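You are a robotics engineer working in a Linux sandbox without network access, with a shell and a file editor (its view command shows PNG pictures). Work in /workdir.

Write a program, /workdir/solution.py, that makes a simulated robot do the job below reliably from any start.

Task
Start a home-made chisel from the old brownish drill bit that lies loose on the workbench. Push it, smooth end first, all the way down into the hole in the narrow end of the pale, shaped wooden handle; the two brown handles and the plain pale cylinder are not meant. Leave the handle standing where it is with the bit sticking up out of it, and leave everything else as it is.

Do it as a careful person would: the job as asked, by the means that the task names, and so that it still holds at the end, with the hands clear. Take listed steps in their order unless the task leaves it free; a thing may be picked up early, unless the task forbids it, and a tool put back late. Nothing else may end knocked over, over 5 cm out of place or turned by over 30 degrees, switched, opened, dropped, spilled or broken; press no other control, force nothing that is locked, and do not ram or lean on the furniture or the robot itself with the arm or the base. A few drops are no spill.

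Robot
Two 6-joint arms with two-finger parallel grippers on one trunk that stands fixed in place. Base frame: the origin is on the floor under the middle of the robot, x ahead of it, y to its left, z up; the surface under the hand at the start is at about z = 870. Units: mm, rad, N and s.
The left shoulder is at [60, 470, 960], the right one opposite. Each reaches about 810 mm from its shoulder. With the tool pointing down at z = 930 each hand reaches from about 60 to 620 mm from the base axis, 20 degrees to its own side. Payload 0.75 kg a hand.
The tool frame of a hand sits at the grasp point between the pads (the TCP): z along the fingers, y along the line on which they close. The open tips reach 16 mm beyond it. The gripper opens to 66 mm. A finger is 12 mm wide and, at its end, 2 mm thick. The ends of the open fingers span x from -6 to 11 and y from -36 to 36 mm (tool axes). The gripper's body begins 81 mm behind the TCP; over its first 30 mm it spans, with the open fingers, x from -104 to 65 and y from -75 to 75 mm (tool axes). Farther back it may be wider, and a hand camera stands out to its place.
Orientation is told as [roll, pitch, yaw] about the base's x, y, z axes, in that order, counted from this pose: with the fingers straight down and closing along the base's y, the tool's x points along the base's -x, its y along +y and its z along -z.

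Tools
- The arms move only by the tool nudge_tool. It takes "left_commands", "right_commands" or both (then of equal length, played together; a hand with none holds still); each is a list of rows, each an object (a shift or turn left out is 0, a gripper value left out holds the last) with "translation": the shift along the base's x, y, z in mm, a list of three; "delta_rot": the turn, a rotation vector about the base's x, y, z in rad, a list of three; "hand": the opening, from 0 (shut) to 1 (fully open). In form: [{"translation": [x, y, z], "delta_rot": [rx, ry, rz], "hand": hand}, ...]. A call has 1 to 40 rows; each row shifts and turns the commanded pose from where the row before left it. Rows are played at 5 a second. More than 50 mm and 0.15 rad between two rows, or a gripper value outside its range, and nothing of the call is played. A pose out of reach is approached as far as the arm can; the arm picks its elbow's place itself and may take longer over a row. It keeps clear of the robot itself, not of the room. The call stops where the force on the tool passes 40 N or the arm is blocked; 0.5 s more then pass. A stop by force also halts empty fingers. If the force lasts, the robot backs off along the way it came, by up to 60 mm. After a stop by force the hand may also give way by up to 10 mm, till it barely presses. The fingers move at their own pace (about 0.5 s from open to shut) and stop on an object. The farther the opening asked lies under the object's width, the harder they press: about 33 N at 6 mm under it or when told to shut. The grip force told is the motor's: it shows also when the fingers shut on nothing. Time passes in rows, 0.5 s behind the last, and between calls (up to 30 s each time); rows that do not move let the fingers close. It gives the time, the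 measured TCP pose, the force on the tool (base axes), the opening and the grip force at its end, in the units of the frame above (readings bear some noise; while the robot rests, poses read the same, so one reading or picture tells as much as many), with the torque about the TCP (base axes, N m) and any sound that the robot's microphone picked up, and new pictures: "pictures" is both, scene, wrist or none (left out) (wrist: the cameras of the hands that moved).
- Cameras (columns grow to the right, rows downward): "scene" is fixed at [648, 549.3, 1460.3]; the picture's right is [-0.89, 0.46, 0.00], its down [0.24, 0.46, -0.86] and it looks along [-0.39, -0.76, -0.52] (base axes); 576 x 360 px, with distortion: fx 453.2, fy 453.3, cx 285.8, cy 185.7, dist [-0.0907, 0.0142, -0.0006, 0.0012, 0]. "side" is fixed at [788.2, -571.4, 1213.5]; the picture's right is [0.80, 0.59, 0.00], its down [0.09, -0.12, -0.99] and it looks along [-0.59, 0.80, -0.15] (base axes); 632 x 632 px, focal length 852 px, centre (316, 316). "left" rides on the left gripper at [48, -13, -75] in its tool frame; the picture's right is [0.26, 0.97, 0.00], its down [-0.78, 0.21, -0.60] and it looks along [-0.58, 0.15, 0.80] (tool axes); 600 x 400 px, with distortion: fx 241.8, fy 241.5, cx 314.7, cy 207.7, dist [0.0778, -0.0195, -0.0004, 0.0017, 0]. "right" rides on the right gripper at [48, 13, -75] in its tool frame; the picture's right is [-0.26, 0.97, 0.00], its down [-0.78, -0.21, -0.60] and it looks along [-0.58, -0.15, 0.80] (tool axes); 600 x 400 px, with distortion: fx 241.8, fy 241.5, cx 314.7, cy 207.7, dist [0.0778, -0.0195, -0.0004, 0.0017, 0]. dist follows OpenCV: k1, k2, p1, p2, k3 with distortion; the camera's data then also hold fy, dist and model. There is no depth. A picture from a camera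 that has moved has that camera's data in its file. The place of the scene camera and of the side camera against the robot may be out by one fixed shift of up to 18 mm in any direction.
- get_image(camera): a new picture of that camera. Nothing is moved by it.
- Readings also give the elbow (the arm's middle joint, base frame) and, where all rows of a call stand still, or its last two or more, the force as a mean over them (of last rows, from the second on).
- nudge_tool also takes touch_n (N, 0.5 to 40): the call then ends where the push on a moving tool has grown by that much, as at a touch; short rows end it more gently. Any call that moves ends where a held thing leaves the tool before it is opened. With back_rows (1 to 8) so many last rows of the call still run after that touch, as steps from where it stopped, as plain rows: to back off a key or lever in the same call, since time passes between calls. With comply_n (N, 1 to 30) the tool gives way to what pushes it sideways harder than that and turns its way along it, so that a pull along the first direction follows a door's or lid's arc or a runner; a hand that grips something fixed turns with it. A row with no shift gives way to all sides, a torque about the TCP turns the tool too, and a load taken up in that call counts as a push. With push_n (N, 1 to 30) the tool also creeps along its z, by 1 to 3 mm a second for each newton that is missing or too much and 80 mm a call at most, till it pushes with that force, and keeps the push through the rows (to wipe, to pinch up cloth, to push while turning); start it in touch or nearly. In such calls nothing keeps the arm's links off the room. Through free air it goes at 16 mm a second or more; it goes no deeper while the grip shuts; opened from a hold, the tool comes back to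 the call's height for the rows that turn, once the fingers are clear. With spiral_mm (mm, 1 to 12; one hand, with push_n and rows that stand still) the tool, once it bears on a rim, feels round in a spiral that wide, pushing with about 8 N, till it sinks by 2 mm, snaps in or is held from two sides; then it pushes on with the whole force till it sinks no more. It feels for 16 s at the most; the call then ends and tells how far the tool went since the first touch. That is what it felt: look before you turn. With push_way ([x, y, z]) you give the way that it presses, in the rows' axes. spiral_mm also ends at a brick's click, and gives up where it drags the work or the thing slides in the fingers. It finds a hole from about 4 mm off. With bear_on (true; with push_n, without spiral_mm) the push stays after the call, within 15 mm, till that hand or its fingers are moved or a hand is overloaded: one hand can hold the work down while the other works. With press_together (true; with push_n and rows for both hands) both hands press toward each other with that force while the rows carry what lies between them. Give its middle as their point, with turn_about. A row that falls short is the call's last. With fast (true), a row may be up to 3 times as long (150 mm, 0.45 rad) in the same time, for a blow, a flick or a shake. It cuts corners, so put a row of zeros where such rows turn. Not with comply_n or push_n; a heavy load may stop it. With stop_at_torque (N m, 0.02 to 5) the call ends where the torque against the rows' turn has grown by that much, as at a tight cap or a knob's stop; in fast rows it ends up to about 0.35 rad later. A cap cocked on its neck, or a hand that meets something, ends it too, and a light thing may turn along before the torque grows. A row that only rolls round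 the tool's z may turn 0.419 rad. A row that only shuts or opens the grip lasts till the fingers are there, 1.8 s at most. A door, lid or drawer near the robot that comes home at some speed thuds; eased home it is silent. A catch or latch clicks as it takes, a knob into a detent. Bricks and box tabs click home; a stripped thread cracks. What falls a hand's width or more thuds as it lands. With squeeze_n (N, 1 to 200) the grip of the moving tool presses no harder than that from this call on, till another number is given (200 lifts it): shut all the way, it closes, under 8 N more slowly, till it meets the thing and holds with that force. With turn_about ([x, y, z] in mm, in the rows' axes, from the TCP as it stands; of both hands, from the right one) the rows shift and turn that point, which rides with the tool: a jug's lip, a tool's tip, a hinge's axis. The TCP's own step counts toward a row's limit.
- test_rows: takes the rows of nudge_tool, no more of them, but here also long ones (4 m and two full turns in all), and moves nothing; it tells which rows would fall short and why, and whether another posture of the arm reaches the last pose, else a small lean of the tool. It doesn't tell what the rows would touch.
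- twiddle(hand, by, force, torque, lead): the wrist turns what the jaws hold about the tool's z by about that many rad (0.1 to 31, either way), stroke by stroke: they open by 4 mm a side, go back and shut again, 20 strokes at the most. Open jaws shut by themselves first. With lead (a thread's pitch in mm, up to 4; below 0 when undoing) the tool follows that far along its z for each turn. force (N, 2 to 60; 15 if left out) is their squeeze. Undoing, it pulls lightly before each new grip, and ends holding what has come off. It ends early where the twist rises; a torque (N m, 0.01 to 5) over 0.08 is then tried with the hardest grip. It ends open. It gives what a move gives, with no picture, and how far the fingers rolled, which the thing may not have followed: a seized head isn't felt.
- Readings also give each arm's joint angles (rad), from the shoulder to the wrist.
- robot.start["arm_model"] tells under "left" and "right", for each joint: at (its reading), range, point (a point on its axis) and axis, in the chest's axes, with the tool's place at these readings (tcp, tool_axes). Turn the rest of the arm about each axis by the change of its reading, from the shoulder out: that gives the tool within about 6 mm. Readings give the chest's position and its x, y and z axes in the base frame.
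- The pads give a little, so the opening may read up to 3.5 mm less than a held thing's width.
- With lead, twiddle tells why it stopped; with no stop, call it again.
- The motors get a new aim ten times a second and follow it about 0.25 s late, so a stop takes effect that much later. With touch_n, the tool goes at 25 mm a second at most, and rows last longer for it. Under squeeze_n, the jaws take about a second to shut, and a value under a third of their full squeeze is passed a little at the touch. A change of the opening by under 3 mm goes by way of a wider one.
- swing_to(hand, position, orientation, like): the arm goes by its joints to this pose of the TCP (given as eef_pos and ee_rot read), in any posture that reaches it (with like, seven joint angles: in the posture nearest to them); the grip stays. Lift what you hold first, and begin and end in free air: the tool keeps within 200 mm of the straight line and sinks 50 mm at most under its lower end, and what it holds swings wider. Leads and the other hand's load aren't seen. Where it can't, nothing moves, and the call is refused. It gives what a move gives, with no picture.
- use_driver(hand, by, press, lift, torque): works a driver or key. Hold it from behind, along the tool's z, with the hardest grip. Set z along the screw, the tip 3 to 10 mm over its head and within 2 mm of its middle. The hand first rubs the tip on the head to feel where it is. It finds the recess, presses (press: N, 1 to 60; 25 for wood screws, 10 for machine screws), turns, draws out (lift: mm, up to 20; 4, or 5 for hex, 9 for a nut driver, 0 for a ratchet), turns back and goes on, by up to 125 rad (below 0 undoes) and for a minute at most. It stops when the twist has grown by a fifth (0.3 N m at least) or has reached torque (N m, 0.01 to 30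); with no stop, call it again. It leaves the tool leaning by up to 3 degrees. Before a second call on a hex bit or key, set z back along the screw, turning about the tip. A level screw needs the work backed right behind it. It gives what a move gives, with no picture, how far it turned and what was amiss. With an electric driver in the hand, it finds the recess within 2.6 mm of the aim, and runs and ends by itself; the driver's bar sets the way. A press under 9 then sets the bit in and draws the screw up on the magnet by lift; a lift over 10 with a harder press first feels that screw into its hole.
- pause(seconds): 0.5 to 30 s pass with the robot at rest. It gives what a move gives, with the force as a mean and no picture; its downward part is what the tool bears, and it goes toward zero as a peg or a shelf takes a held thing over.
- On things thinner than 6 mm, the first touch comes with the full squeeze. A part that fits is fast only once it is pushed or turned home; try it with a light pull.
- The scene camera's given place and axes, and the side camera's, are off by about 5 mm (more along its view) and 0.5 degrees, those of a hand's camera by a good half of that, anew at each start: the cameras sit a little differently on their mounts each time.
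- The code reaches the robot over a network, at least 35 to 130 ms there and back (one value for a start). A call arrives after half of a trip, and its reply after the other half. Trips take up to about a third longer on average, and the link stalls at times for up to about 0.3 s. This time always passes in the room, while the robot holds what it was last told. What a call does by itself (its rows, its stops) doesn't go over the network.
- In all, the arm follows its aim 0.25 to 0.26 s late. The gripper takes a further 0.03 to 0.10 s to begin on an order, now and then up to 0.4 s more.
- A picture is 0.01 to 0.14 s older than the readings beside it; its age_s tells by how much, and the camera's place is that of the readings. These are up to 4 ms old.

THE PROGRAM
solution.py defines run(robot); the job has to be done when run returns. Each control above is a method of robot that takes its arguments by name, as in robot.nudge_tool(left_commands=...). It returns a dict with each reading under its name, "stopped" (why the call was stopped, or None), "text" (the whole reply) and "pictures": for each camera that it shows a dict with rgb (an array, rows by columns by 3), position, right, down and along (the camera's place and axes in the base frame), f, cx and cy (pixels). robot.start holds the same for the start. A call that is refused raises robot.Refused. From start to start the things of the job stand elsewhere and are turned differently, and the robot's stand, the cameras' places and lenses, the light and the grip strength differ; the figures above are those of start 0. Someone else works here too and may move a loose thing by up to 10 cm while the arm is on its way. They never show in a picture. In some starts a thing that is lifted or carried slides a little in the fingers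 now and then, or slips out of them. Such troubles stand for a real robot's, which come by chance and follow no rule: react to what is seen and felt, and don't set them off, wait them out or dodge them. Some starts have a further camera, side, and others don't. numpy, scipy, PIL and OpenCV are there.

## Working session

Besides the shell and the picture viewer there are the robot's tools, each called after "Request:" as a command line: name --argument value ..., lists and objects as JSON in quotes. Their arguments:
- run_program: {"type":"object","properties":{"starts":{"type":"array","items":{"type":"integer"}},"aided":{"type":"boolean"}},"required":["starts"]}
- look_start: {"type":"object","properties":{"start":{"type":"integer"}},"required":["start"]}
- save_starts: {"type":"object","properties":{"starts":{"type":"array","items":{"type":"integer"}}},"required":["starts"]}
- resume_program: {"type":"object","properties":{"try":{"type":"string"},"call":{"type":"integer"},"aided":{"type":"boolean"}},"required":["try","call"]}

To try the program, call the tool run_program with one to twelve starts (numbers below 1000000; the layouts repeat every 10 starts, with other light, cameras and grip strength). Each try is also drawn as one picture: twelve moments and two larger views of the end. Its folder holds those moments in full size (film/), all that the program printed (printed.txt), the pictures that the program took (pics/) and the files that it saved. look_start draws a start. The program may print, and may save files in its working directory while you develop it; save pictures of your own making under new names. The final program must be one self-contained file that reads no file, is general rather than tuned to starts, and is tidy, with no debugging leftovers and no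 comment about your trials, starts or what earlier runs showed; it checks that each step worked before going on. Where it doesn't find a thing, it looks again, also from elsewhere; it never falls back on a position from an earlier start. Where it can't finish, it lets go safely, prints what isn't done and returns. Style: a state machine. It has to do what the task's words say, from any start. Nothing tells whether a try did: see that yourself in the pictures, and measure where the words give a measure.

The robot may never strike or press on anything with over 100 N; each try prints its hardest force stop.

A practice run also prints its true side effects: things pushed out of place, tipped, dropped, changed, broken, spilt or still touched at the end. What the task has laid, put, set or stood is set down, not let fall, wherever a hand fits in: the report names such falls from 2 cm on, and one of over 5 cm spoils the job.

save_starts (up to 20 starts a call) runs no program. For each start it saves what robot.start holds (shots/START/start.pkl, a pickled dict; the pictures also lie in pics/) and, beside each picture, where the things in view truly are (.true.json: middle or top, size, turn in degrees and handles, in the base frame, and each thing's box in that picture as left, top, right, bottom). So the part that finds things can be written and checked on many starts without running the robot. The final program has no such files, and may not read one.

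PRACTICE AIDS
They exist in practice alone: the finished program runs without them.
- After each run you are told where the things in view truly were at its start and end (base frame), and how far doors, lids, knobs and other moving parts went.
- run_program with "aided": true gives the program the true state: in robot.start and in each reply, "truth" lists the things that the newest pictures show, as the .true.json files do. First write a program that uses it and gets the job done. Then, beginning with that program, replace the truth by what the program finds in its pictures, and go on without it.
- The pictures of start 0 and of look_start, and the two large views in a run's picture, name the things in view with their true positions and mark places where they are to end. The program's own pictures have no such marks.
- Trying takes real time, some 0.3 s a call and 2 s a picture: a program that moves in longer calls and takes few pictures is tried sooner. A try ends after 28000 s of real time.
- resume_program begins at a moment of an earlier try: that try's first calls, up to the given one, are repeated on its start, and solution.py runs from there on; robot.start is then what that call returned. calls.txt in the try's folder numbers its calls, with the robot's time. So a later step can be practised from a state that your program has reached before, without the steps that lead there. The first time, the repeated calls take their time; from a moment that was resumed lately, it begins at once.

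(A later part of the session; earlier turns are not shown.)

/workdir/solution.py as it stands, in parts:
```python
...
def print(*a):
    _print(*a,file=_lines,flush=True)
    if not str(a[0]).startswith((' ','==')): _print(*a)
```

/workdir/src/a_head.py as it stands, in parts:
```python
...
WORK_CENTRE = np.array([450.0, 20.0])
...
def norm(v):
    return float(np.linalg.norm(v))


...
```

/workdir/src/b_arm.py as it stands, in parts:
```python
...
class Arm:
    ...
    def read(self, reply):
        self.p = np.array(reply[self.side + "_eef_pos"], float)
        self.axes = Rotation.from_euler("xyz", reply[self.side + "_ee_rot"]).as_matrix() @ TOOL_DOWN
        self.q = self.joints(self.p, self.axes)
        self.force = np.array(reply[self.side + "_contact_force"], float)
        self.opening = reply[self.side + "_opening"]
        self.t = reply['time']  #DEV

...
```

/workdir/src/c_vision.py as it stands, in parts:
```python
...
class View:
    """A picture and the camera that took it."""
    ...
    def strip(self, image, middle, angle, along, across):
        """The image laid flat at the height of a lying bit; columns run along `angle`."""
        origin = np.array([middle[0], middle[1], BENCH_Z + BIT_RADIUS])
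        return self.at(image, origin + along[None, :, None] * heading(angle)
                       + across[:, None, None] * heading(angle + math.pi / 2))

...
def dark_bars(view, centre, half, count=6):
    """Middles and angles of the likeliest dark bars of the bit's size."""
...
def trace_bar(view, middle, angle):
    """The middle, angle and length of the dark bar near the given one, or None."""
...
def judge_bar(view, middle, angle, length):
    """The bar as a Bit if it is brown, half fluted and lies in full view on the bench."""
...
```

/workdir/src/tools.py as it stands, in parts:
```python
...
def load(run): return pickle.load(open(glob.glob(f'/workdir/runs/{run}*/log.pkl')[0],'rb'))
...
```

```bash
cd /workdir/src; cat c_vision.py
```

```text
# ------------------------------------------------------------------ pictures

def sample(image, pixels):
    """The image at these pixels; 0 outside it."""
    pixels = np.nan_to_num(pixels, nan=-10).astype(np.float32)
    grid = pixels if pixels.ndim == 3 else pixels.reshape(1, -1, 2)
    values = cv2.remap(image, grid[..., 0], grid[..., 1], cv2.INTER_LINEAR)
    return values.reshape(pixels.shape[:-1] + image.shape[2:])


def blur(image, sigma):
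    return cv2.GaussianBlur(image, (0, 0), sigma)


def opponent(rgb):
    """Brightness, redness and yellowness."""
    return np.stack([rgb.mean(axis=-1), rgb[..., 0] - rgb[..., 1], rgb[..., 1] - rgb[..., 2]], axis=-1)


class View:
    """A picture and the camera that took it."""

    def __init__(self, picture):
        self.picture = picture  #DEV
        self.eye = np.array(picture["position"], float)
        self.axes = Rotation.from_matrix(
            np.column_stack([picture["right"], picture["down"], picture["along"]])).as_matrix()
        self.lens = np.array([[picture["f"], 0, picture["cx"]],
                              [0, picture.get("fy", picture["f"]), picture["cy"]], [0, 0, 1]])
        self.dist = np.array(picture.get("dist", np.zeros(5)), float)
        rgb = picture["rgb"].astype(np.float32) + 8
        self.colour = opponent(rgb) * np.float32([1, 1.5, 1.5])
        self.log = opponent(np.log(rgb))
        self.grey = np.ascontiguousarray(self.log[..., 0])
        self.bench = self._bench_colour()
        self._edges = []

    def _bench_colour(self):
        grid = np.arange(-120.0, 121.0, 12.0)
        colours = self.strip(self.log, WORK_CENTRE, 0, grid, 2 * grid).reshape(-1, 3)
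        colours = colours[colours[:, 0] > 2.2]
        if len(colours) < 30:
            colours = self.log.reshape(-1, 3)[::37]
        return np.median(colours[colours[:, 0] >= np.percentile(colours[:, 0], 80) - 0.15], axis=0)

    def project(self, points):
        """Pixels of points; NaN for those behind the camera or far to its side."""
        local = (points - self.eye) @ self.axes
        depth = np.where(local[..., 2] > 1, local[..., 2], np.nan)
        x, y = local[..., 0] / depth, local[..., 1] / depth
        r2 = np.where(x * x + y * y < 3, x * x + y * y, np.nan)
        k1, k2, p1, p2, k3 = self.dist
        gain = 1 + r2 * (k1 + r2 * (k2 + r2 * k3))
        bent = np.stack([x * gain + 2 * p1 * x * y + p2 * (r2 + 2 * x * x),
                         y * gain + 2 * p2 * x * y + p1 * (r2 + 2 * y * y)], axis=-1)
        return bent * np.diag(self.lens)[:2] + self.lens[:2, 2]

    def ray(self, pixel):
        flat = cv2.undistortPoints(np.reshape(pixel, (1, 1, 2)), self.lens, self.dist)
        return self.axes @ unit(np.append(flat, 1))

    def at(self, image, points):
        return sample(image, self.project(points))

    def strip(self, image, middle, angle, along, across):
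        """The image laid flat at the height of a lying bit; columns run along `angle`."""
        origin = np.array([middle[0], middle[1], BENCH_Z + BIT_RADIUS])
        return self.at(image, origin + along[None, :, None] * heading(angle)
                       + across[:, None, None] * heading(angle + math.pi / 2))

    def from_handle(self, handle):
        """This view in the handle's frame: origin in the mouth of the hole, z along it.

        Its colours bring out the shank, which is redder than any plain wood behind it.
        """
        turn = align(handle.axis, UP)
        view = copy.copy(self)
        view.eye, view.axes = turn @ (self.eye - handle.top), turn @ self.axes
        brightness, redness, yellowness = np.moveaxis(self.colour, -1, 0)
        view.colour = np.dstack([brightness, 4 * redness - 6 * (self.bench[1] + 0.11) * brightness, yellowness])
        view._edges = []
        return view

    def edges(self):
        """How much each pixel looks like an edge, for eight directions of its normal."""
        if not self._edges:
            smooth = blur(self.colour, 1.0)
            du, dv = (cv2.Sobel(smooth, cv2.CV_32F, k, 1 - k, scale=1 / 8) for k in (1, 0))
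            for angle in np.arange(8) * math.pi / 8:
                c, s = math.cos(angle), math.sin(angle)
                step = np.linalg.norm(c * du + s * dv, axis=2) - 1.5 * np.linalg.norm(c * dv - s * du, axis=2)
                step = np.clip(step, 0, None) / (smooth[..., 0] + 10)
                self._edges.append(blur(step / (step + 0.03), 1.0))
        return self._edges


# ------------------------------------------------------ the bit on the bench

@dataclass
class Bit:
    middle: np.ndarray
    angle: float         # toward the smooth end
    clarity: float       # how much rougher the fluted half looks than the smooth one
    length: float = 0  #DEV


def dark_bars(view, centre, half, count=6):
    """Middles and angles of the likeliest dark bars of the bit's size."""
    grid = np.arange(-half, half + 1, 2.0)
    pad = int(len(grid) * 0.21)
    plan = np.pad(view.strip(blur(view.grey, 0.6), centre, 0, grid, grid), pad)
    best = np.full((len(grid),) * 2, -1, np.float32)
    angles = np.zeros_like(best)
    for degrees in range(0, 180, 4):
        turn = cv2.getRotationMatrix2D(((len(plan) - 1) / 2,) * 2, degrees, 1)
        core = cv2.blur(cv2.warpAffine(plan, turn, plan.shape), (5, 3))
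        groove = np.minimum(np.roll(core, 5, 0), np.roll(core, -5, 0)) - core
        groove = np.clip(np.where(core > 2.2, groove, 0), 0, 0.35)
        ends = cv2.blur(groove, (11, 1))
        score = cv2.blur(groove, (49, 1)) - 0.3 * (np.roll(ends, 42, 1) + np.roll(ends, -42, 1))
        score = cv2.warpAffine(score, turn, plan.shape, flags=cv2.INTER_LINEAR | cv2.WARP_INVERSE_MAP)
        score = score[pad:-pad, pad:-pad]
        angles[score > best] = math.radians(degrees)
        best = np.maximum(best, score)
    for _ in range(count):
        i, j = np.unravel_index(best.argmax(), best.shape)
        if best[i, j] < 0.15:
            return
        yield np.array([centre[0] + grid[j], centre[1] + grid[i], BENCH_Z + BIT_RADIUS]), float(angles[i, j])
        cv2.circle(best, (int(j), int(i)), 20, -1, -1)


ALONG = np.arange(-100, 100.1, 0.5)
ACROSS = np.arange(-14, 14.1, 0.5)


def trace_bar(view, middle, angle):
    """The middle, angle and length of the dark bar near the given one, or None."""
    for _ in range(3):
        grey = view.strip(view.grey, middle, angle, ALONG, ACROSS)
        beside = np.minimum(grey[:8].mean(axis=0), grey[-8:].mean(axis=0))
        dark = np.clip(beside - grey, 0, 1) * (grey > 2.1)
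        profile = ndimage.uniform_filter1d(dark[np.abs(ACROSS) <= BIT_RADIUS].mean(axis=0), 5)
        profile = ndimage.grey_closing(profile, size=21)
        level = np.median(profile[np.abs(ALONG) < 35])
        if level < 0.12:
            return None
        runs, _ = ndimage.label(profile > 0.4 * level)
        bar = runs == 1 + np.bincount(runs[np.abs(ALONG) < 35])[1:].argmax()
        start, end = ALONG[bar][[0, -1]]
        if end - start < 50:
            return None
        weight = np.clip(dark[:, bar] - 0.3 * level, 1e-6, 0.5 * level)
        slope, offset = np.polyfit(ALONG[bar], ACROSS @ weight / weight.sum(axis=0), 1, w=np.sqrt(weight.sum(axis=0)))
        slide = (start + end) / 2
        middle = middle + slide * heading(angle) + (offset + slope * slide) * heading(angle + math.pi / 2)
        angle += math.atan(slope)
    return middle, angle, end - start


def judge_bar(view, middle, angle, length):
    """The bar as a Bit if it is brown, half fluted and lies in full view on the bench."""
    colours = view.strip(view.log, middle, angle, ALONG, ACROSS)
    grey = colours[..., 0]
    body, core, beside = np.abs(ALONG) < length / 2 - 4, np.abs(ACROSS) <= 2.5, np.abs(ACROSS) >= 10
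    ground = np.median(colours[beside][:, body], axis=(0, 1))
    own = np.median(colours[core][:, body], axis=(0, 1)) - ground
    section = ground[0] - np.median(grey[:, body], axis=1)
    width = 0.5 * np.count_nonzero(section > 0.5 * section[core].mean())
    ripple = np.abs(ndimage.gaussian_filter1d(grey[core], 2) - ndimage.gaussian_filter1d(grey[core], 12))
    rough = [ripple[:, np.abs(side * ALONG / length - 0.27) < 0.13].mean() for side in (-1, 1)]
    beyond = [grey[core][:, np.abs(side * ALONG - length / 2 - 8) < 3] for side in (-1, 1)]
    clarity = max(rough) / (min(rough) + 1e-6)
    if DEBUG: print('    bar', middle, f'{math.degrees(angle):.0f} len {length} w {width} own {own[0]:.2f} {own[1] + own[2]:.2f} rough {rough[0]:.3f} {rough[1]:.3f} ground {ground[0] - view.bench[0]:.2f} around {np.percentile(np.abs(grey[beside][:, body] - ground[0]), 80):.2f}', [round(float((patch.mean() - ground[0]) / own[0]), 2) for patch in beyond if patch.size])  #DEV
    if (0.85 < length / BIT_LENGTH < 1.2 and 6 <= width <= 18 and own[1] + own[2] > 0.04
            and max(rough) > 0.06 and clarity > 2.5 and ground[0] > view.bench[0] - 0.6
            and np.percentile(np.abs(grey[beside][:, body] - ground[0]), 70) < 0.25
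            and (length > 0.96 * BIT_LENGTH or all(patch.mean() - ground[0] > 0.45 * own[0] for patch in beyond))):
        return Bit(middle, angle + math.pi * (rough[1] > rough[0]), clarity, length)
    return None


def find_bit(view, centre, half):
    bars = (trace_bar(view, *bar) for bar in dark_bars(view, centre, half))
    bits = [judge_bar(view, *bar) for bar in bars if bar]
    return max(filter(None, bits), key=lambda bit: bit.clarity, default=None)


# -------------------------------------------------- outlines of turned shapes
# An outline is an array of rows (point, tangent, outward direction).

def limbs(base, axis, eye, heights, radii, slopes=0.0):
    """Both sides of a turned shape, as seen from the eye."""
    radii, slopes = radii + 0 * heights, slopes + 0 * heights
    sight = eye - base
    front, side = cross_axes(axis, sight)
    cosine = np.clip((radii + slopes * (sight @ axis - heights)) / (sight @ front), -0.99, 0.99)[:, None]
    rows = []
    for sign in (-1, 1):
        out = cosine * front + sign * np.sqrt(1 - cosine ** 2) * side
        rows.append(np.stack([base + heights[:, None] * axis + radii[:, None] * out,
                              axis + slopes[:, None] * out, out], axis=1))
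    return np.concatenate(rows)


def arc(centre, axis, eye, radius, degrees):
    """Part of a circle round the axis; 0 degrees faces the eye."""
    front, side = cross_axes(axis, eye - centre)
    angles = np.radians(degrees)[:, None]
    out = np.cos(angles) * front + np.sin(angles) * side
    return np.stack([centre + radius * out, np.cross(axis, out), out], axis=1)


def in_picture(view, outline):
    """Pixels and outward normals of an outline."""
    points, tangents, outs = outline.transpose(1, 0, 2)
    pixels = view.project(points)
    normals = (view.project(points + 0.1 * tangents) - pixels)[:, ::-1] * [1, -1]
    side = np.sum(normals * (view.project(points + 0.1 * outs) - pixels), axis=1, keepdims=True)
    return pixels, normals * np.sign(side) / np.linalg.norm(normals, axis=1, keepdims=True)


def shifted_mean(images, pixels, span):
    """The mean of each image at its pixel, for all shifts of the pixels up to `span`."""
    total = np.zeros((2 * span + 1, 2 * span + 1), np.float32)
    for image, (u, v) in zip(images, np.round(np.nan_to_num(pixels, nan=-999)).astype(int)):
        left, right = max(u - span, 0), min(u + span + 1, image.shape[1])
        top, bottom = max(v - span, 0), min(v + span + 1, image.shape[0])
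        if left < right and top < bottom:
            total[top - v + span:bottom - v + span, left - u + span:right - u + span] += image[top:bottom, left:right]
    return total / len(pixels)


def outline_match(view, outline, span):
    """How well the outline lies on edges, for all its shifts up to `span` pixels."""
    pixels, normals = in_picture(view, outline)
    directions = np.round(np.nan_to_num(np.arctan2(normals[:, 1], normals[:, 0])) * 8 / math.pi)
    return shifted_mean([view.edges()[int(k) % 8] for k in directions], pixels, span)


def nearest_edges(view, pixels, normals, reach):
    """Along each normal the likeliest edge: its offset, its weight and the colour inside it."""
    steps = np.arange(-reach - 3, reach + 3.1, 0.5)
    lines = pixels[:, None] + steps[None, :, None] * normals[:, None]
    tangents = normals[:, None, ::-1] * [1, -1]
    colours = np.mean([sample(view.colour, lines + k * tangents) for k in np.linspace(-1.6, 1.6, 5)], axis=0)
    slope = 2 * np.linalg.norm(ndimage.gaussian_filter1d(colours, 1.5, axis=1, order=1, mode="nearest"), axis=2)
    contrast = slope / (ndimage.uniform_filter1d(colours[..., 0], 7, axis=1) + 10)
    peaks = (slope >= np.roll(slope, 1, 1)) & (slope > np.roll(slope, -1, 1)) & (np.abs(steps) <= reach)
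    merit = peaks * contrast / (contrast + 0.06) * np.exp(-0.5 * (steps / (0.6 * reach)) ** 2)
    i, k = np.arange(len(pixels)), np.clip(merit.argmax(axis=1), 5, len(steps) - 6)
    before, peak, after = slope[i, k - 1], slope[i, k], slope[i, k + 1]
    offsets = steps[k] + 0.25 * (before - after) / np.minimum(before - 2 * peak + after, -1e-6)
    found = (merit.max(axis=1) > 0) & (colours[..., 0].min(axis=1) > 7)
    return np.where(found, offsets, 0), found * contrast[i, k] ** 2 / (contrast[i, k] ** 2 + 0.04 ** 2), colours[i, k - 5]


def fit_outline(views, outline, own_colour, point, axis, slack, reaches):
    """Moves a turned shape till its outline lies on the edges in all views.

    Gives its point, its axis and, view by view, which outline points have an edge.
    """
    leans = np.array(cross_axes(axis, np.array([1.0, 0.0, 0.0])))
    stiffness = np.diag(np.array([1, 1, 1, 200, 200]) / slack) ** 2
    nudges = np.diag([0.05, 0.05, 0.05, 5e-4, 5e-4])

    def shape(change, view):
        return outline(point + change[:3], unit(axis + change[3:] @ leans), view.eye)

    change = np.zeros(5)
    for reach in reaches:
        terms = []
        for view in views:
            pixels, normals = in_picture(view, shape(change, view))
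            offsets, weights, inside = nearest_edges(view, pixels, normals, reach)
            slopes = [np.sum((view.project(shape(change + nudge, view)[:, 0]) - pixels) * normals, axis=1) / nudge.sum()
                      for nudge in nudges]
            terms.append((np.nan_to_num(np.transpose(slopes)), offsets, weights * own_colour(inside)))
            view.fit = (pixels, normals, offsets, terms[-1][2])  #DEV
        slopes, offsets, weights = map(np.concatenate, zip(*terms))
        step = np.zeros(5)
        for scale in reach * np.array([0.6, 0.3, 0.2, 0.2]):
            trust = weights / (1 + ((offsets - slopes @ step) / scale) ** 2) ** 2
            step = np.linalg.solve(slopes.T * trust @ slopes + stiffness, slopes.T @ (trust * offsets) - stiffness @ change)
        change += step
    hits = [(weights > 0.4) & (np.abs(offsets) < 1.0) for _, offsets, weights in terms]
    return point + change[:3], unit(axis + change[3:] @ leans), hits


# ------------------------------------------------------------------- handles

@dataclass
class Handle:
    top: np.ndarray
    axis: np.ndarray
    shaped: bool         # has the outline of a turned handle
    pale: bool
    bored: bool          # shows a hole of the bit's size
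    wood: np.ndarray     # its colour
    info: str = ''  #DEV


def standing_things(view, centre, half, count=8):
    """Foot, score and colour of whatever looks like a handle-high piece of wood."""
    colour = blur(view.log, 0.8) - view.bench
    warmth = colour[..., 2] + 0.5 * np.clip(colour[..., 1], 0, 0.2)
    wood = np.clip((warmth - 0.08) / 0.1, 0, 1) * np.clip((colour[..., 1] + 0.06) / 0.04, 0, 1)
    image = np.dstack([colour * [1, 5, 5], wood]).astype(np.float32)
    grid = np.arange(-half, half + 1, 3.0)
    feet = np.stack(np.broadcast_arrays(centre[0] + grid[None, :], centre[1] + grid[:, None], BENCH_Z), axis=-1)
    away = (feet - view.eye) * [1, 1, 0]
    away /= np.linalg.norm(away, axis=-1, keepdims=True) + 1e-6
    aside = np.cross(away, UP)

    def at(height, side=0, behind=0):
        return view.at(image, feet + height * UP + side * aside + behind * away)

    def differs(other, weights=(1, 1, 1)):
        return np.clip(np.linalg.norm((own - other)[..., :3] * weights, axis=-1), 0, 0.7)

    heights = np.arange(8, 125, 14)
    inside = np.array([(at(z, -4) + at(z, 4)) / 2 for z in heights])
    own = np.median(inside, axis=0)
    sides = np.mean([differs(at(z, side)) for z in heights for side in (-22, 22)], axis=0)
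    uneven = np.mean([differs(part, (0.5, 1, 1)) for part in inside], axis=0)
    ends = ((differs(at(0, 0, -23)) + differs(at(HANDLE_HEIGHT + 6, 0, 19))) / 2
            - (differs(at(3, 0, -5)) + differs(at(HANDLE_HEIGHT - 10, 0, -6))) / 4)
    score = blur(((sides - uneven + 0.4 * ends) * inside[..., 3].mean(axis=0)).astype(np.float32), 1.0)
    things = []
    while len(things) < count and score.max() > 0.3:
        spot = np.unravel_index(score.argmax(), score.shape)
        things.append((feet[spot], float(score[spot]), own[spot][:3] / [1, 5, 5]))
        score[np.hypot((feet - feet[spot]) @ away[spot] / 2, (feet - feet[spot]) @ aside[spot]) < 24] = 0
    return things


RIM_POINTS = 24
TOP_POINTS = 43


def handle_outline(top, axis, eye):
    """The rim of the hole, then the neck, the body and the foot."""
    foot, heights = top - HANDLE_HEIGHT * axis, np.arange(5, 124, 3.0)
    return np.concatenate([
        arc(top, axis, eye, HOLE_RADIUS, np.arange(0, 360, 360 / RIM_POINTS)) * [[1], [1], [-1]],
        arc(top, axis, eye, NECK_RADIUS, np.arange(96, 265, 12)),
        limbs(top, axis, eye, np.array([-4, -1.5]), NECK_RADIUS),
        limbs(foot, axis, eye, heights, HANDLE_PROFILE(heights), HANDLE_PROFILE(heights, 1)),
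        arc(foot, axis, eye, HANDLE_PROFILE(0), np.arange(-72, 73, 12))])


def snap_handle(view, top, axis, slack):
    """The pose within about `slack` of the given one whose outline matches best."""
    sight = top - view.eye
    span = int(np.clip(0.6 * slack * view.lens[0, 0] / norm(sight), 3, 16))
    pit = np.clip(blur(view.grey, 4) - blur(view.grey, 1.2), 0, 0.25)
    options = []
    for deeper, tilt in itertools.product(np.linspace(-slack, slack, 5), np.linspace(-slack, slack, 5) / 250):
        point, leaning = top + deeper * unit(sight), rot(tilt * unit(sight)) @ axis
        outline, pixel = handle_outline(point, leaning, view.eye), view.project(point)
        score = (outline_match(view, outline[RIM_POINTS:], span) + 0.4 * outline_match(view, outline[:TOP_POINTS], span)
                 + 0.6 * shifted_mean([pit], pixel[None], span))
        _, best, _, shift = cv2.minMaxLoc(score)
        turn = align(sight, view.ray(pixel + shift - span))
        options.append((best, view.eye + turn @ (point - view.eye), turn @ leaning))
    return max(options, key=lambda option: option[0])[1:]


def fit_handle(view, top, axis, slack):
    """The handle that stands within about `slack` of the given pose."""
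    top, axis, (hits,) = fit_outline([view], handle_outline, lambda inside: inside[:, 2] > 0.12 * inside[:, 0],
                                     *snap_handle(view, top, axis, slack), slack, (3, 3, 2, 2, 2))
    ring = arc(top, axis, view.eye, 1.0, np.arange(0, 360, 30))[:, 2]
    hole, face = (view.at(view.colour, top + radius * ring)[:, 0].mean() for radius in (2.0, 7.3))
    body = np.concatenate([arc(top - depth * axis, axis, view.eye, 12, np.arange(-40, 41, 20))[:, 0]
                           for depth in range(25, 125, 8)])
    wood = np.median(view.at(view.log, body), axis=0)
    _, redness, yellowness = wood - view.bench
    info = f'outline {hits[RIM_POINTS:].mean():.2f} rim {hits[:RIM_POINTS].mean():.2f} hole {hole / max(face, 1):.2f} tint {yellowness - redness:.2f} bright {wood[0] - view.bench[0]:.2f}'  #DEV
    return Handle(top, axis, shaped=hits[RIM_POINTS:].mean() > 0.6, pale=yellowness - redness > 0.05,
                  bored=hits[:RIM_POINTS].mean() > 0.7 and hole < 0.75 * face, wood=wood
                  , info=info  #DEV
                  )


def find_handles(view, centre, half):
    """The pale, bored handle or None, and the places of all standing things."""
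    wanted, posts = None, []
    for foot, score, (_, redness, yellowness) in standing_things(view, centre, half):
        if wanted is None and yellowness - redness > 0.03:
            handle = fit_handle(view, foot + HANDLE_HEIGHT * UP, UP, 25)
            if DEBUG: print('    handle', handle.top, f'{score:.2f}', handle.info)  #DEV
            if handle.shaped and handle.pale and handle.bored:
                wanted, score = handle, 1.0
        ground = view.at(view.grey, arc(foot, UP, view.eye, 30, np.arange(-110, 111, 10))[:, 0])
        if score > 0.55 and np.mean(ground > view.bench[0] - 0.7) > 0.5:
            posts.append(foot[:2])
    return wanted, np.reshape(posts, (-1, 2))


# ----------------------------------------------------- the bit over the hole

CAP_POINTS = 9


def shank_outline(tip, axis, eye):
    """The smooth end, then the two sides of the shank."""
    return np.concatenate([arc(tip, axis, eye, BIT_RADIUS, np.linspace(-60, 60, CAP_POINTS)),
                           limbs(tip, axis, eye, np.arange(1.5, SHANK_LENGTH, 1.5), BIT_RADIUS)])


def shank_scores(view, tip, axis, slack):
    """For each shift of the tip's pixel: how well a shank matches there, and at which tilt."""
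    sight = tip - view.eye
    span = 3 + int(1.2 * slack * view.lens[0, 0] / norm(sight))
    brightness, redness, yellowness = np.moveaxis(blur(view.log, 0.8) - view.bench, -1, 0)
    brown = np.clip((redness + yellowness) / 0.08, 0, 1) * np.clip((brightness + 2.4) / 0.4, 0, 1)
    tilts = np.arange(-0.008 * slack, 0.008 * slack + 0.01, 0.025)
    scores = []
    for tilt in tilts:
        leaning = rot(tilt * unit(sight)) @ axis
        outline = shank_outline(tip, leaning, view.eye)
        past = limbs(tip, leaning, view.eye, -np.arange(5.0, 11.0), BIT_RADIUS)
        core = view.project(tip + np.arange(2, SHANK_LENGTH, 3)[:, None] * leaning)
        scores.append((outline_match(view, outline[CAP_POINTS:], span) + 0.3 * outline_match(view, outline[:CAP_POINTS], span)
                       - 0.3 * outline_match(view, past, span)) * shifted_mean([brown] * len(core), core, span))
    return np.max(scores, axis=0), tilts[np.argmax(scores, axis=0)].astype(np.float32), view.project(tip) - span


def find_shank(views, tip, axis, slack):
    """The smooth end and the bit's direction, from two views in the handle's frame, or None."""
    maps = [shank_scores(view, tip, axis, slack) for view in views]
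    steps = np.linspace(-slack, slack, 2 * min(int(2 * slack), 35) + 1)
    places = tip + np.stack(np.meshgrid(steps, steps, steps), axis=-1).reshape(len(steps), -1, 3)
    total = sum(sample(score, view.project(places) - corner) for view, (score, _, corner) in zip(views, maps))
    found = places[np.unravel_index(total.argmax(), total.shape)]
    planes = []
    for view, (_, tilts, corner) in zip(views, maps):
        sight, ray = unit(tip - view.eye), unit(found - view.eye)
        tilt = sample(tilts, view.project(found[None]) - corner)[0]
        planes.append(np.cross(ray, align(sight, ray) @ rot(tilt * sight) @ axis))
    along = unit(np.cross(*planes))
    rough = found  #DEV
    found, along, hits = fit_outline(views, shank_outline, lambda inside: inside[:, 1] > -0.5 * inside[:, 0],
                                     found, along * np.sign(along @ axis), 10.0, (4, 3, 2, 2, 2))
    if DEBUG: print(f'    shank {total.max():.2f} prior', tip, 'rough', rough, 'fit', np.round(found, 2).tolist(), 'tilt', np.degrees(along[:2]), [f'{hit[:CAP_POINTS].mean():.2f}/{hit[CAP_POINTS:].mean():.2f}' for hit in hits])  #DEV
    if min(hit[CAP_POINTS:].mean() for hit in hits) < 0.65 or max(hit[:CAP_POINTS].mean() for hit in hits) < 0.5:
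        return None
    return found, along


def bit_stands_in(view):
    """Whether a view in the handle's frame shows the bit rising out of the hole."""
    heights = np.arange(6, BIT_LENGTH - HOLE_DEPTH - 6, 1.5)
    match = max(outline_match(view, limbs(np.zeros(3), rot(tilt * unit(view.eye)) @ UP, view.eye, heights, BIT_RADIUS), 1).max()
                for tilt in np.linspace(-0.06, 0.06, 7))
    if DEBUG: print(f'    stands {match:.2f}')  #DEV
    return match > 0.3
```

```bash
cd /workdir/src; for f in sub.py t_all.py t_meas.py t_sum.py t_survey.py t_zoom.py tools.py t_plan.py; do echo "--- $f"; cat $f; done; ls ../runs
```

```text
--- sub.py
def sub(f,*pairs):
    s=open(f).read()
    for a,b in pairs:
        assert s.count(a)==1,(f,a,s.count(a))
        s=s.replace(a,b)
    open(f,'w').write(s)
--- t_all.py
exec(open('/workdir/src/tools.py').read())
import io,contextlib,re
def truths(run):
    L=load(run); known={}; sees=[]
    for e in L:
        if e[0]=='see': sees.append(e)
        elif e[0]=='measure': yield sees[-2:],e[1:],dict(known)
        elif len(e)==3 and isinstance(e[2],dict):
            for t in e[2].get('truth',[]): known[t['name']]=t
def cases(pats):
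    for pat in pats:
        for d in sorted(glob.glob(f'/workdir/runs/{pat}*')):
            run=d.split('/')[-1]
            for k,(sees,(tip,axis,slack),tr) in enumerate(truths(run)):
                f=f'/tmp/case_{run}_{k}.pkl'
                if not os.path.exists(f):
                    pickle.dump(([(s[1],s[2],s[3]) for s in sees],tip,axis,slack,tr),open(f,'wb'))
                yield run,k,pickle.load(open(f,'rb'))
if __name__=='__main__':
  for run,k,(sees,tip,axis,slack,tr) in cases(sys.argv[1:]):
    V=[View(pic).from_handle(Handle(top,ax,1,1,1,None)) for pic,top,ax in sees]
    o=io.StringIO()
    with contextlib.redirect_stdout(o): r=find_shank(V,tip,axis,slack)
    t=''
    if 'old drill bit' in tr:
        b=tr['old drill bit']; a=np.array(tr['ash chisel handle']['centre'])+[0,0,70]
        y,ti=math.radians(b['yaw']),math.radians(b['tilt']); d=np.array([math.cos(y)*math.cos(ti),math.sin(y)*math.cos(ti),-math.sin(ti)])
        t=f"true {np.array(b['centre'])+57*d-a} {-np.degrees(d[:2])}"
    s=o.getvalue().strip()
    print(run[1:],k,s[6:10],'p',tip.round().astype(int),s[s.index('fit'):].replace("'",''),t,'' if r else 'NONE')
--- t_meas.py
exec(open('/workdir/src/tools.py').read())
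run=sys.argv[1]; which=list(map(int,sys.argv[2:])); ims=[]; raw=[]
for k,(sees,(tip,axis,slack)) in enumerate(measures(run)):
    if k not in which: continue
    V=[];F=[]
    for _,pic,top,ax in sees:
        v=View(pic); h=fit_handle(v,top,ax,4); F.append(v.fit); V.append(v.from_handle(h)); raw.append(pic['rgb'][...,::-1])
    find_shank(V,tip,axis,slack)
    ims+=[upright(v,draw(v,[f,v.fit],4)) for v,f in zip(V,F)]
cv2.imwrite('/workdir/view/a.png',hcat(ims)); cv2.imwrite('/workdir/view/b.png',vcat([hcat(raw[i:i+2]) for i in range(0,min(4,len(raw)),2)]))
--- t_sum.py
import sys,glob,re
for d in sorted(glob.glob(f'/workdir/runs/{sys.argv[1]}*')):
    o=[]
    for l in open(d+'/trace.txt'):
        if l.startswith('=='): m=re.match(r'== (\w+) t=(\d+)',l); o.append(m[1]+(f'@{m[2]}' if m[1] in('carry','release') else ''))
        elif l.startswith('   grasp'): o.append('<'+' '.join(l.split()[1:])+'>')
        elif l.startswith('   depth'): o.append(f'<d{float(l.split()[1]):.0f}>')
        elif l.startswith('   gripped'): o.append(f'<g{l.split()[1]}>')
        elif l.startswith('    stands'): o.append(f'<{l.split()[1]}>')
        elif l.startswith('    shank'): o.append('m')
        elif l.startswith('   STOP'): o.append('STOP')
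        elif not l.startswith(' '): o.append('"'+l.strip()[:60]+'"')
    print(d.split('/')[-1],' '.join(o[2:]))
--- t_survey.py
exec(open('a_head.py').read()); exec(open('b_arm.py').read()); exec(open('c_vision.py').read()); exec(open('d_job.py').read())
import glob,json
DEBUG=False
for s in range(20):
    d=pickle.load(open(f'../shots/{s}/start.pkl','rb'))
    th={t['name']:t for f in glob.glob(f'../shots/{s}/pics/*.true.json') for t in json.load(open(f))['things']}
    a=np.array(th['ash chisel handle']['centre'][:2]); b=th['old drill bit']; t0=time.time(); o=[]
    for k,p in d['pictures'].items():
        S=Sight.of(View(p))
        o.append(k[:2]+':'+(f" b{(S.bit.middle-b['centre'])[:2].round().astype(int)}{(math.degrees(S.bit.angle)-b['yaw']+180)%360-180:.0f}c{S.bit.clarity:.0f}" if S.bit else '')+(f" h{(S.handle.top[:2]-a).round().astype(int)}" if S.handle else '')+f' p{len(S.posts)}')
    print(s,' | '.join(o),f'{time.time()-t0:.1f}s')
--- t_zoom.py
exec(open('/workdir/src/tools.py').read())
ims=[]
for arg in sys.argv[1:]:
    run,k=arg.split(':')
    sees,(tip,axis,slack)=list(measures(run))[int(k)]
    V=[]
    for _,pic,top,ax in sees:
        v=View(pic); V.append(v.from_handle(fit_handle(v,top,ax,4)))
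    find_shank(V,tip,axis,slack)
    for v in V:
        uv=np.vstack([v.fit[0],v.project(np.array([[0,0,-10.]]))]); box=(np.maximum(np.nanmin(uv,0)-14,0),np.nanmax(uv,0)+14)
        ims.append(upright(v,draw(v,[v.fit],4,box)))
cv2.imwrite('/workdir/view/a.png',hcat(ims))
--- tools.py
import os; os.chdir('/workdir/src')
for f in ('a_head','b_arm','c_vision','d_job'): exec(open(f+'.py').read())
import glob,sys
def load(run): return pickle.load(open(glob.glob(f'/workdir/runs/{run}*/log.pkl')[0],'rb'))
def draw(view,fits,z=4,box=None,pad=15):
    im=cv2.resize(view.picture['rgb'][...,::-1],None,fx=z,fy=z,interpolation=cv2.INTER_CUBIC)
    for uv,n,off,good in fits:
        for p,m,o,g in zip(uv,n,off,good):
            if not np.isfinite(p).all(): continue
            a=(p+.5)*z-.5; e=(p+o*m+.5)*z-.5
            cv2.circle(im,tuple(np.round(a*16).astype(int)),16,(255,0,0),-1,cv2.LINE_AA,4)
            if g>0.3: cv2.circle(im,tuple(np.round(e*16).astype(int)),16,(0,0,255),-1,cv2.LINE_AA,4)
    if box is None:
        uv=np.concatenate([f[0] for f in fits]); box=(np.maximum(np.nanmin(uv,0)-pad,0),np.nanmax(uv,0)+pad)
    lo,hi=np.array(box)*z
    return im[int(lo[1]):int(hi[1]),int(lo[0]):int(hi[0])]
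def hcat(ims):
    h=max(i.shape[0] for i in ims); return np.hstack([np.pad(i,((0,h-i.shape[0]),(0,4),(0,0))) for i in ims])
def vcat(ims):
    w=max(i.shape[1] for i in ims); return np.vstack([np.pad(i,((0,4),(0,w-i.shape[1]),(0,0))) for i in ims])
def measures(run):
    sees=[]
    for e in load(run):
        if e[0]=='see': sees.append(e)
        if e[0]=='measure': yield sees[-2:],e[1:]
def upright(view,im):
    d=view.project(np.array([0,0,10.]))-view.project(np.zeros(3))
    if abs(d[0])>abs(d[1]): im=np.rot90(im,1 if d[0]>0 else -1)
    return im
--- t_plan.py
exec(open('a_head.py').read()); exec(open('b_arm.py').read())
from types import SimpleNamespace as NS
import sys
d=pickle.load(open('../shots/0/start.pkl','rb'))
robot=NS(start=d)
L,R=Arm(robot,'left'),Arm(robot,'right')
def path(arm,a,b):
    arm.p,arm.q=a[0],arm.joints(*a); out=[]
    arm.play=lambda aims,hand=None: out.extend(aims)
    import io,contextlib
    with contextlib.redirect_stdout(io.StringIO()): arm.travel(*b)
    return [arm.pose(q+arm.SAG) for q in out]
def pts(pose,H=OPEN_HAND): return pose[0]+H@pose[1].T
lay=[(371,70,-27,555,-50),(465,138,65,555,-50),(312,-44,-21,505,-50),(371,87,47,555,-50),(359,91,118,555,0),(392,68,78,555,-50),(501,-57,102,605,-50),(360,6,24,605,-50),(351,157,179,555,-50),(471,142,141,555,0)]
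def plan(x,y,a,hx,hy,move=(0,0),arms=(L,R)):
    posts=np.array([[hx+move[0],hy+move[1]],[hx+5,hy+80],[hx+5,hy-80],[hx+115,hy]],float); mouth=np.r_[posts[0],1010.]
    bit=NS(middle=np.array([x,y,874.]),angle=math.radians(a))
    c,g=plan_grasp(arms,bit,mouth,posts,None,[]); hc,az=plan_hold(g,mouth,posts); o=R if g.arm is L else L
    p,ax=g.pose(bit)
    print(f'{x},{y},{a} h {mouth[:2]}: {g.arm.side} cost {c:.1f} dip {math.degrees(g.dip):.0f} sway {g.sway} skew {g.skew} off {g.offset} q3 {np.degrees(g.arm.joints(p,ax))[2]:.0f} hold {hc:.1f} az {math.degrees(az):.0f}')
    v=plan_stations(o,g,az,mouth,posts,[])
    H=np.concatenate([pts(g.hold(mouth,az,h),SHUT_HAND) for h in (45,0)])
    P=path(o,v[0].pose(),v[1].pose())
    park=(np.array([300,400.*o.outward,1150]),TOOL_DOWN)
    spot=v[0].pose(70)
    P2=path(o,park,spot)+path(o,spot,v[0].pose())
    rp,ra=g.hold(mouth,az,70); ready=(rp-120*heading(az),ra)
    P3=path(g.arm,g.arm.stand_off(p,ax,190),ready)
    HB=np.vstack([SHUT_HAND,g.tip()])
    print(f'      vq {[np.degrees(o.joints(*w.pose())).round().astype(int).tolist() for w in v]} gap {min(cdist(pts(k),H).min() for k in P):.0f} low {min(pts(k)[:,2].min() for k in P):.0f} in-low {min(pts(k)[:,2].min() for k in P2):.0f} in-gap {min(cdist(pts(k),pts(ready,SHUT_HAND)).min() for k in P2):.0f} carry-low {min(pts(k,HB)[:,2].min() for k in P3):.0f} crowd {max(crowding(pts(k,HB),posts) for k in P3):.1f}')
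if __name__=='__main__':
    for l in lay: plan(*l)
    for mv in ((-100,0),(-70,70),(-70,-70),(50,40)):
        plan(*lay[5],mv)
002_start0
003_start0
004_start0
005_start0
006_start0
007_start0
008_start0
009_start0
010_start0
011_start0
011_start1
011_start2
011_start3
011_start4
011_start5
011_start6
011_start7
012_start0
013_start0
014_start0
014_start4
014_start7
015_start2
015_start4
015_start6
015_start7
015_start9
```

```bash
cd /workdir/src; python3 t_all.py 014_start0 015 2>&1 | cut -c1-150
```

```text
14_start0 0 2.02 p [ 0 -1 46] fit [10.34, 11.89, 38.03] tilt [ 3.3 -0.7] [0.67/0.95, 1.00/0.98] true [10.1 10.6 38.1] [ 2.9 -0.6] 
14_start0 1 1.81 p [ 0  0 14] fit [0.57, 0.25, 11.85] tilt [-0.8 -1.7] [0.11/1.00, 1.00/0.97] true [-1. -2. 12.] [-0. -0.] 
14_start0 2 1.70 p [0 0 2] fit [-0.13, -0.25, -0.88] tilt [1.3 2. ] [1.00/0.94, 1.00/0.98] true [0. 0. 5.] [0. 0.] 
14_start0 3 1.71 p [ 0  0 -1] fit [0.05, -0.36, -0.85] tilt [0.8 1.2] [1.00/0.95, 1.00/0.97] true [1. 1. 4.] [0. 0.] 
14_start0 4 1.87 p [ 0  0 10] fit [-0.15, -0.62, 14.93] tilt [ 0.  -1.2] [1.00/1.00, 0.44/1.00] true [-0.9 -1.6 19. ] [ 0.9 -0.4] 
14_start0 5 1.65 p [0 1 2] fit [0.14, 0.08, -1.17] tilt [0.1 0.5] [1.00/0.97, 1.00/0.94] true [0. 0. 0.] [0. 0.] 
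15_start2 0 1.64 p [-1  1 47] fit [4.78, -5.14, 41.85] tilt [ 3.8 -4.9] [1.00/1.00, 1.00/1.00] true [ 7.4 -7.2 43. ] [ 0.6 -0.8] 
15_start2 1 1.74 p [-1  1 43] fit [3.6, -4.23, 40.03] tilt [ 3.9 -4.4] [1.00/0.87, 1.00/0.98] true [ 6.7 -8.5 38. ] [ 1.3 -1.5] 
15_start2 2 1.66 p [ 0  0 48] fit [-0.81, -8.67, 44.8] tilt [ 5.2 -3.3] [0.89/0.98, 1.00/0.98] true [ 1.5 -9.4 45.1] [ 2.5 -1.6] 
15_start2 3 1.65 p [-1 -1 48] fit [3.19, -11.81, 42.54] tilt [ 4.2 -2.2] [1.00/1.00, 0.89/0.98] true [  5.5 -11.3  44.1] [ 2.5 -1.7] 
15_start2 4 1.74 p [-1  0 15] fit [0.18, -1.17, 14.01] tilt [ 1.4 -1.8] [0.44/0.76, 0.89/1.00] true [ 1. -2. 14.] [ 0. -0.] 
15_start2 5 1.70 p [0 0 3] fit [-0.99, 0.88, 0.16] tilt [-2.   1.5] [1.00/0.94, 0.89/0.60] true [ 1. -1.  3.] [ 0. -0.] NONE
15_start4 0 1.97 p [ 2  0 44] fit [10.81, 30.18, 36.83] tilt [0.8 4.2] [0.78/0.97, 1.00/0.92] true [ 6.1 26.4 38. ] [ 1.9 -0.4] 
15_start4 1 1.78 p [ 1  0 11] fit [2.12, 0.9, 11.35] tilt [-4.4 -7.8] [0.78/1.00, 1.00/0.84] true [-4.7 -9.5 12.1] [1.7 2.5] 
15_start4 2 1.46 p [ 0  1 -1] fit [0.81, -3.75, 3.14] tilt [0.8 1.3] [0.44/0.81, 0.44/0.92] true [-2.7 -1.2  0. ] [ 0.7 -0.8] NONE
15_start4 3 1.84 p [ 0  0 44] fit [16.49, 16.32, 38.75] tilt [0.9 5.5] [1.00/0.94, 1.00/1.00] true [15.4 16.8 36. ] [ 0.6 -0.8] 
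15_start4 4 1.84 p [-1 -1 15] fit [-1.55, -3.04, 15.38] tilt [ 0.5 -0.3] [1.00/1.00, 1.00/0.76] true [-1. -4. 14.] [ 0. -0.] 
15_start4 5 1.84 p [1 0 2] fit [-0.14, -0.43, -0.49] tilt [1.7 3. ] [1.00/0.73, 1.00/0.85] true [ 0.7 -2.   1. ] [0.3 1. ] 
15_start6 0 1.49 p [ 1  0 47] fit [7.7, 5.56, 44.64] tilt [ 2.4 -1.1] [1.00/0.73, 1.00/0.98] true [ 8.  7. 45.] [0. 0.] 
15_start6 1 1.59 p [ 1 -1 43] fit [7.35, 6.18, 41.57] tilt [1.2 0.7] [1.00/0.87, 1.00/0.92] true [ 8.  7. 39.] [0. 0.] 
15_start6 2 1.53 p [ 1  0 48] fit [10.63, 4.8, 42.55] tilt [1.2 0.1] [0.89/0.89, 1.00/1.00] true [11.  6. 43.] [0. 0.] 
15_start6 3 1.77 p [-1  0 15] fit [0.64, -1.86, 11.58] tilt [-2.   2.3] [0.33/1.00, 1.00/0.98] true [-2.5  1.8 12. ] [ 0.5 -0.8] 
15_start6 4 1.67 p [0 0 6] fit [-0.54, 0.79, -0.63] tilt [ 1.3 -1.3] [1.00/0.94, 1.00/0.84] true [-0.7  0.7  5. ] [ 0.7 -0.7] 
15_start9 0 1.96 p [-1  1 43] fit [15.84, -11.99, 44.89] tilt [-1.6  2.4] [1.00/1.00, 1.00/1.00] true [12.  -9.3 45. ] [ 1.  -1.7] 
15_start9 1 1.74 p [ 1 -1 15] fit [-1.28, -2.62, 15.48] tilt [-0.7 -0.3] [1.00/1.00, 1.00/0.98] true [-1. -2. 15.] [-0.  0.] 
15_start9 2 1.74 p [1 2 3] fit [-0.51, 0.09, -0.73] tilt [0.8 1.2] [1.00/0.92, 1.00/0.97] true [0. 1. 3.] [0. 0.] 
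```

```bash
cd /workdir/src; cat > t_bars.py <<'E'
exec(open('/workdir/src/tools.py').read())
import json,io,contextlib
for s in range(20):
    d=pickle.load(open(f'../shots/{s}/start.pkl','rb'))
    th={t['name']:t for f in glob.glob(f'../shots/{s}/pics/*.true.json') for t in json.load(open(f))['things']}
    b=np.array(th['old drill bit']['centre'])
    for k,p in d['pictures'].items():
        v=View(p)
        for bar in dark_bars(v,WORK_CENTRE,330):
            t=trace_bar(v,*bar)
            if not t: continue
            o=io.StringIO()
            with contextlib.redirect_stdout(o): r=judge_bar(v,*t)
            true=norm(t[0]-b)<45
            l=o.getvalue().strip()
            if not l: continue
            w=l.split(); ro=[float(x) for x in w[w.index('rough')+1:w.index('rough')+3]]
            if (true and 'all' in sys.argv) or (true and not r) or (not true and (r or (max(ro)>2*min(ro) and max(ro)>0.05 and 70<t[2]<145))): print(s,k[:2],'T' if true else 'F','acc' if r else 'rej',l[4:])
E
python3 t_bars.py | cut -c1-170
```

```text
0 ri T rej [372.5  57.6 874. ] 154 len 88.0 w 9.5 own -0.72 0.21 rough 0.085 0.237 ground -0.06 around 0.05 [1.9, -0.08]
0 ri T rej [372.7  57.5 874. ] 154 len 88.0 w 10.0 own -0.72 0.21 rough 0.085 0.238 ground -0.06 around 0.05 [1.9, -0.08]
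0 ri T rej [372.5  57.6 874. ] 154 len 88.0 w 9.5 own -0.72 0.21 rough 0.085 0.236 ground -0.06 around 0.05 [1.9, -0.08]
1 si F rej [153.9 313.8 874. ] 46 len 84.5 w 15.5 own -1.18 0.14 rough 0.034 0.088 ground -1.27 around 0.66 [0.69, -0.78]
2 ri T rej [316.4 -65.4 874. ] 163 len 100.5 w 9.0 own -0.63 0.20 rough 0.017 0.266 ground 0.02 around 0.05 [0.09, 8.48]
2 ri T rej [316.3 -65.4 874. ] 163 len 100.0 w 9.0 own -0.63 0.20 rough 0.017 0.266 ground 0.02 around 0.05 [0.1, 8.52]
2 ri T rej [316.2 -65.3 874. ] 163 len 100.0 w 9.0 own -0.63 0.20 rough 0.017 0.267 ground 0.02 around 0.05 [0.1, 8.49]
2 si F rej [753.8 180.7 874. ] 3 len 106.0 w 20.0 own -0.84 -0.17 rough 0.086 0.023 ground -1.04 around 0.60 [-0.03, -0.96]
3 sc F rej [566.4 -15.  874. ] 77 len 90.5 w 11.0 own -0.42 0.11 rough 0.111 0.011 ground -0.78 around 0.37 [-1.19, -0.86]
3 ri T rej [385.3  44.7 874. ] 43 len 66.0 w 8.0 own -0.84 0.26 rough 0.211 0.157 ground -0.05 around 0.05 [-0.04, 0.68]
3 si F rej [497.1  23.7 874. ] 77 len 76.5 w 6.0 own -1.22 -0.07 rough 0.337 0.168 ground -0.07 around 0.08 [0.03, 0.41]
4 ri T rej [360.   67.4 874. ] 116 len 78.5 w 12.5 own -0.43 0.14 rough 0.151 0.019 ground -0.01 around 0.04 [0.98, -0.08]
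4 le T rej [367.7  78.4 874. ] 119 len 107.5 w 10.0 own -0.58 0.18 rough 0.219 0.019 ground 0.00 around 0.05 [1.64, 0.02]
5 le F rej [379.   24.4 874. ] 78 len 93.0 w 9.0 own -0.58 0.20 rough 0.237 0.067 ground -0.06 around 0.08 [-0.09, 0.49]
6 le T rej [505.1 -74.7 874. ] 146 len 62.0 w 13.0 own -0.74 -0.08 rough 0.012 0.052 ground -1.34 around 0.06 [0.88, -0.11]
7 sc F rej [620.9 201.6 874. ] 86 len 129.5 w 22.0 own -1.24 0.34 rough 0.229 0.062 ground -0.18 around 0.95 [0.2, 0.46]
7 sc F rej [616.9 111.7 874. ] 84 len 92.0 w 20.5 own -0.61 0.26 rough 0.016 0.066 ground -0.20 around 0.32 [0.3, -0.06]
7 ri T rej [319.2 -10.7 874. ] 26 len 65.0 w 7.0 own -0.80 0.24 rough 0.164 0.134 ground 0.03 around 0.03 [-0.09, 0.81]
7 ri T rej [319.2 -10.7 874. ] 26 len 65.0 w 7.0 own -0.80 0.24 rough 0.164 0.134 ground 0.03 around 0.03 [-0.09, 0.81]
8 sc T rej [368.2 156.6 874. ] -1 len 69.0 w 9.0 own -0.57 0.20 rough 0.224 0.254 ground -0.04 around 0.06 [0.14, 0.05]
8 sc F rej [548.9 -11.7 874. ] 67 len 98.5 w 16.5 own -0.61 0.08 rough 0.221 0.015 ground -0.78 around 0.42 [-1.03, -0.32]
9 sc F rej [571.1 -99.5 874. ] 93 len 104.0 w 10.5 own -0.50 0.20 rough 0.037 0.082 ground -0.40 around 0.13 [0.86, 1.27]
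10 ri T rej [365.4  56.8 874. ] 154 len 80.0 w 9.0 own -0.69 0.20 rough 0.128 0.188 ground -0.04 around 0.05 [1.95, -0.09]
11 le T rej [470.2 122.6 874. ] 68 len 65.0 w 10.0 own -0.60 0.15 rough 0.208 0.205 ground -0.13 around 0.09 [-0.13, 0.17]
11 le T rej [470.1 122.3 874. ] 68 len 65.0 w 10.0 own -0.59 0.15 rough 0.205 0.205 ground -0.13 around 0.09 [-0.13, 0.17]
12 sc T rej [297.3 -29.1 874. ] 160 len 58.0 w 8.5 own -0.78 0.18 rough 0.354 0.310 ground -0.01 around 0.04 [0.12, -0.0]
12 ri T rej [319.9 -62.3 874. ] 163 len 103.0 w 9.5 own -0.64 0.18 rough 0.012 0.201 ground 0.02 around 0.04 [0.04, 8.53]
12 ri T rej [319.8 -62.2 874. ] 163 len 103.0 w 9.5 own -0.64 0.18 rough 0.012 0.201 ground 0.02 around 0.04 [0.04, 8.51]
12 ri T rej [319.7 -62.2 874. ] 163 len 103.0 w 9.5 own -0.64 0.18 rough 0.012 0.201 ground 0.02 around 0.04 [0.04, 8.52]
14 sc F acc [ 573.5 -106.2  874. ] 91 len 117.0 w 11.0 own -0.62 0.23 rough 0.015 0.075 ground -0.47 around 0.16 [0.85, 0.42]
14 ri T rej [363.6  61.1 874. ] 117 len 85.0 w 9.5 own -0.53 0.16 rough 0.209 0.020 ground -0.02 around 0.05 [1.31, 0.01]
14 si F rej [227.1 212.1 874. ] 107 len 71.5 w 12.0 own -0.55 0.57 rough 0.054 0.015 ground -0.44 around 0.15 [0.14, 0.74]
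15 sc F rej [ 549.1 -109.7  874. ] 70 len 109.5 w 10.5 own -0.50 0.15 rough 0.057 0.020 ground -0.40 around 0.21 [-0.27, 0.01]
15 le T rej [382.4  50.2 874. ] 78 len 91.0 w 13.0 own -0.40 0.14 rough 0.206 0.023 ground -0.03 around 0.06 [1.96, -0.23]
16 ri T rej [510.4 -60.8 874. ] 32 len 59.5 w 12.5 own -0.47 -0.12 rough 0.061 0.011 ground -1.48 around 0.05 [-0.1, 0.57]
16 le T rej [481.8 -34.5 874. ] 144 len 59.5 w 13.5 own -0.77 -0.10 rough 0.012 0.048 ground -1.34 around 0.04 [0.88, -0.02]
16 le T rej [481.9 -34.6 874. ] 145 len 59.5 w 13.5 own -0.77 -0.10 rough 0.012 0.047 ground -1.34 around 0.04 [0.88, -0.01]
17 sc F rej [ 633.7 -161.7  874. ] 90 len 94.0 w 11.5 own -0.55 0.21 rough 0.010 0.058 ground -0.46 around 0.20 [0.83, -0.05]
17 ri T rej [338.3 -10.5 874. ] 25 len 92.0 w 8.0 own -0.78 0.19 rough 0.179 0.067 ground 0.01 around 0.03 [-0.09, 0.89]
17 ri T rej [338.3 -10.5 874. ] 25 len 92.5 w 8.0 own -0.77 0.19 rough 0.178 0.067 ground 0.01 around 0.03 [-0.08, 0.9]
17 ri T rej [338.4 -10.5 874. ] 25 len 92.0 w 8.0 own -0.78 0.19 rough 0.179 0.066 ground 0.01 around 0.03 [-0.09, 0.89]
17 le T rej [350.   -6.1 874. ] 25 len 59.0 w 9.5 own -0.65 0.19 rough 0.207 0.141 ground -0.05 around 0.05 [-0.14, 1.95]
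18 sc F rej [545.3 -10.2 874. ] 59 len 92.0 w 14.5 own -0.54 0.07 rough 0.314 0.014 ground -0.80 around 0.47 [-1.13, -0.67]
18 sc T rej [365.  151.9 874. ] -1 len 69.5 w 8.5 own -0.64 0.24 rough 0.242 0.275 ground -0.05 around 0.06 [0.08, -0.08]
18 si F rej [598.5 238.8 874. ] 80 len 112.5 w 22.0 own -1.15 0.28 rough 0.249 0.050 ground -0.29 around 0.92 [0.23, 0.41]
19 sc F rej [541.6 -45.5 874. ] 65 len 94.0 w 13.0 own -0.57 0.19 rough 0.078 0.021 ground -0.37 around 0.20 [-0.19, 0.09]
19 si F rej [ 645.7 -169.   874. ] 137 len 117.5 w 10.0 own -0.32 0.12 rough 0.056 0.007 ground -0.46 around 0.21 [2.26, 0.82]
```

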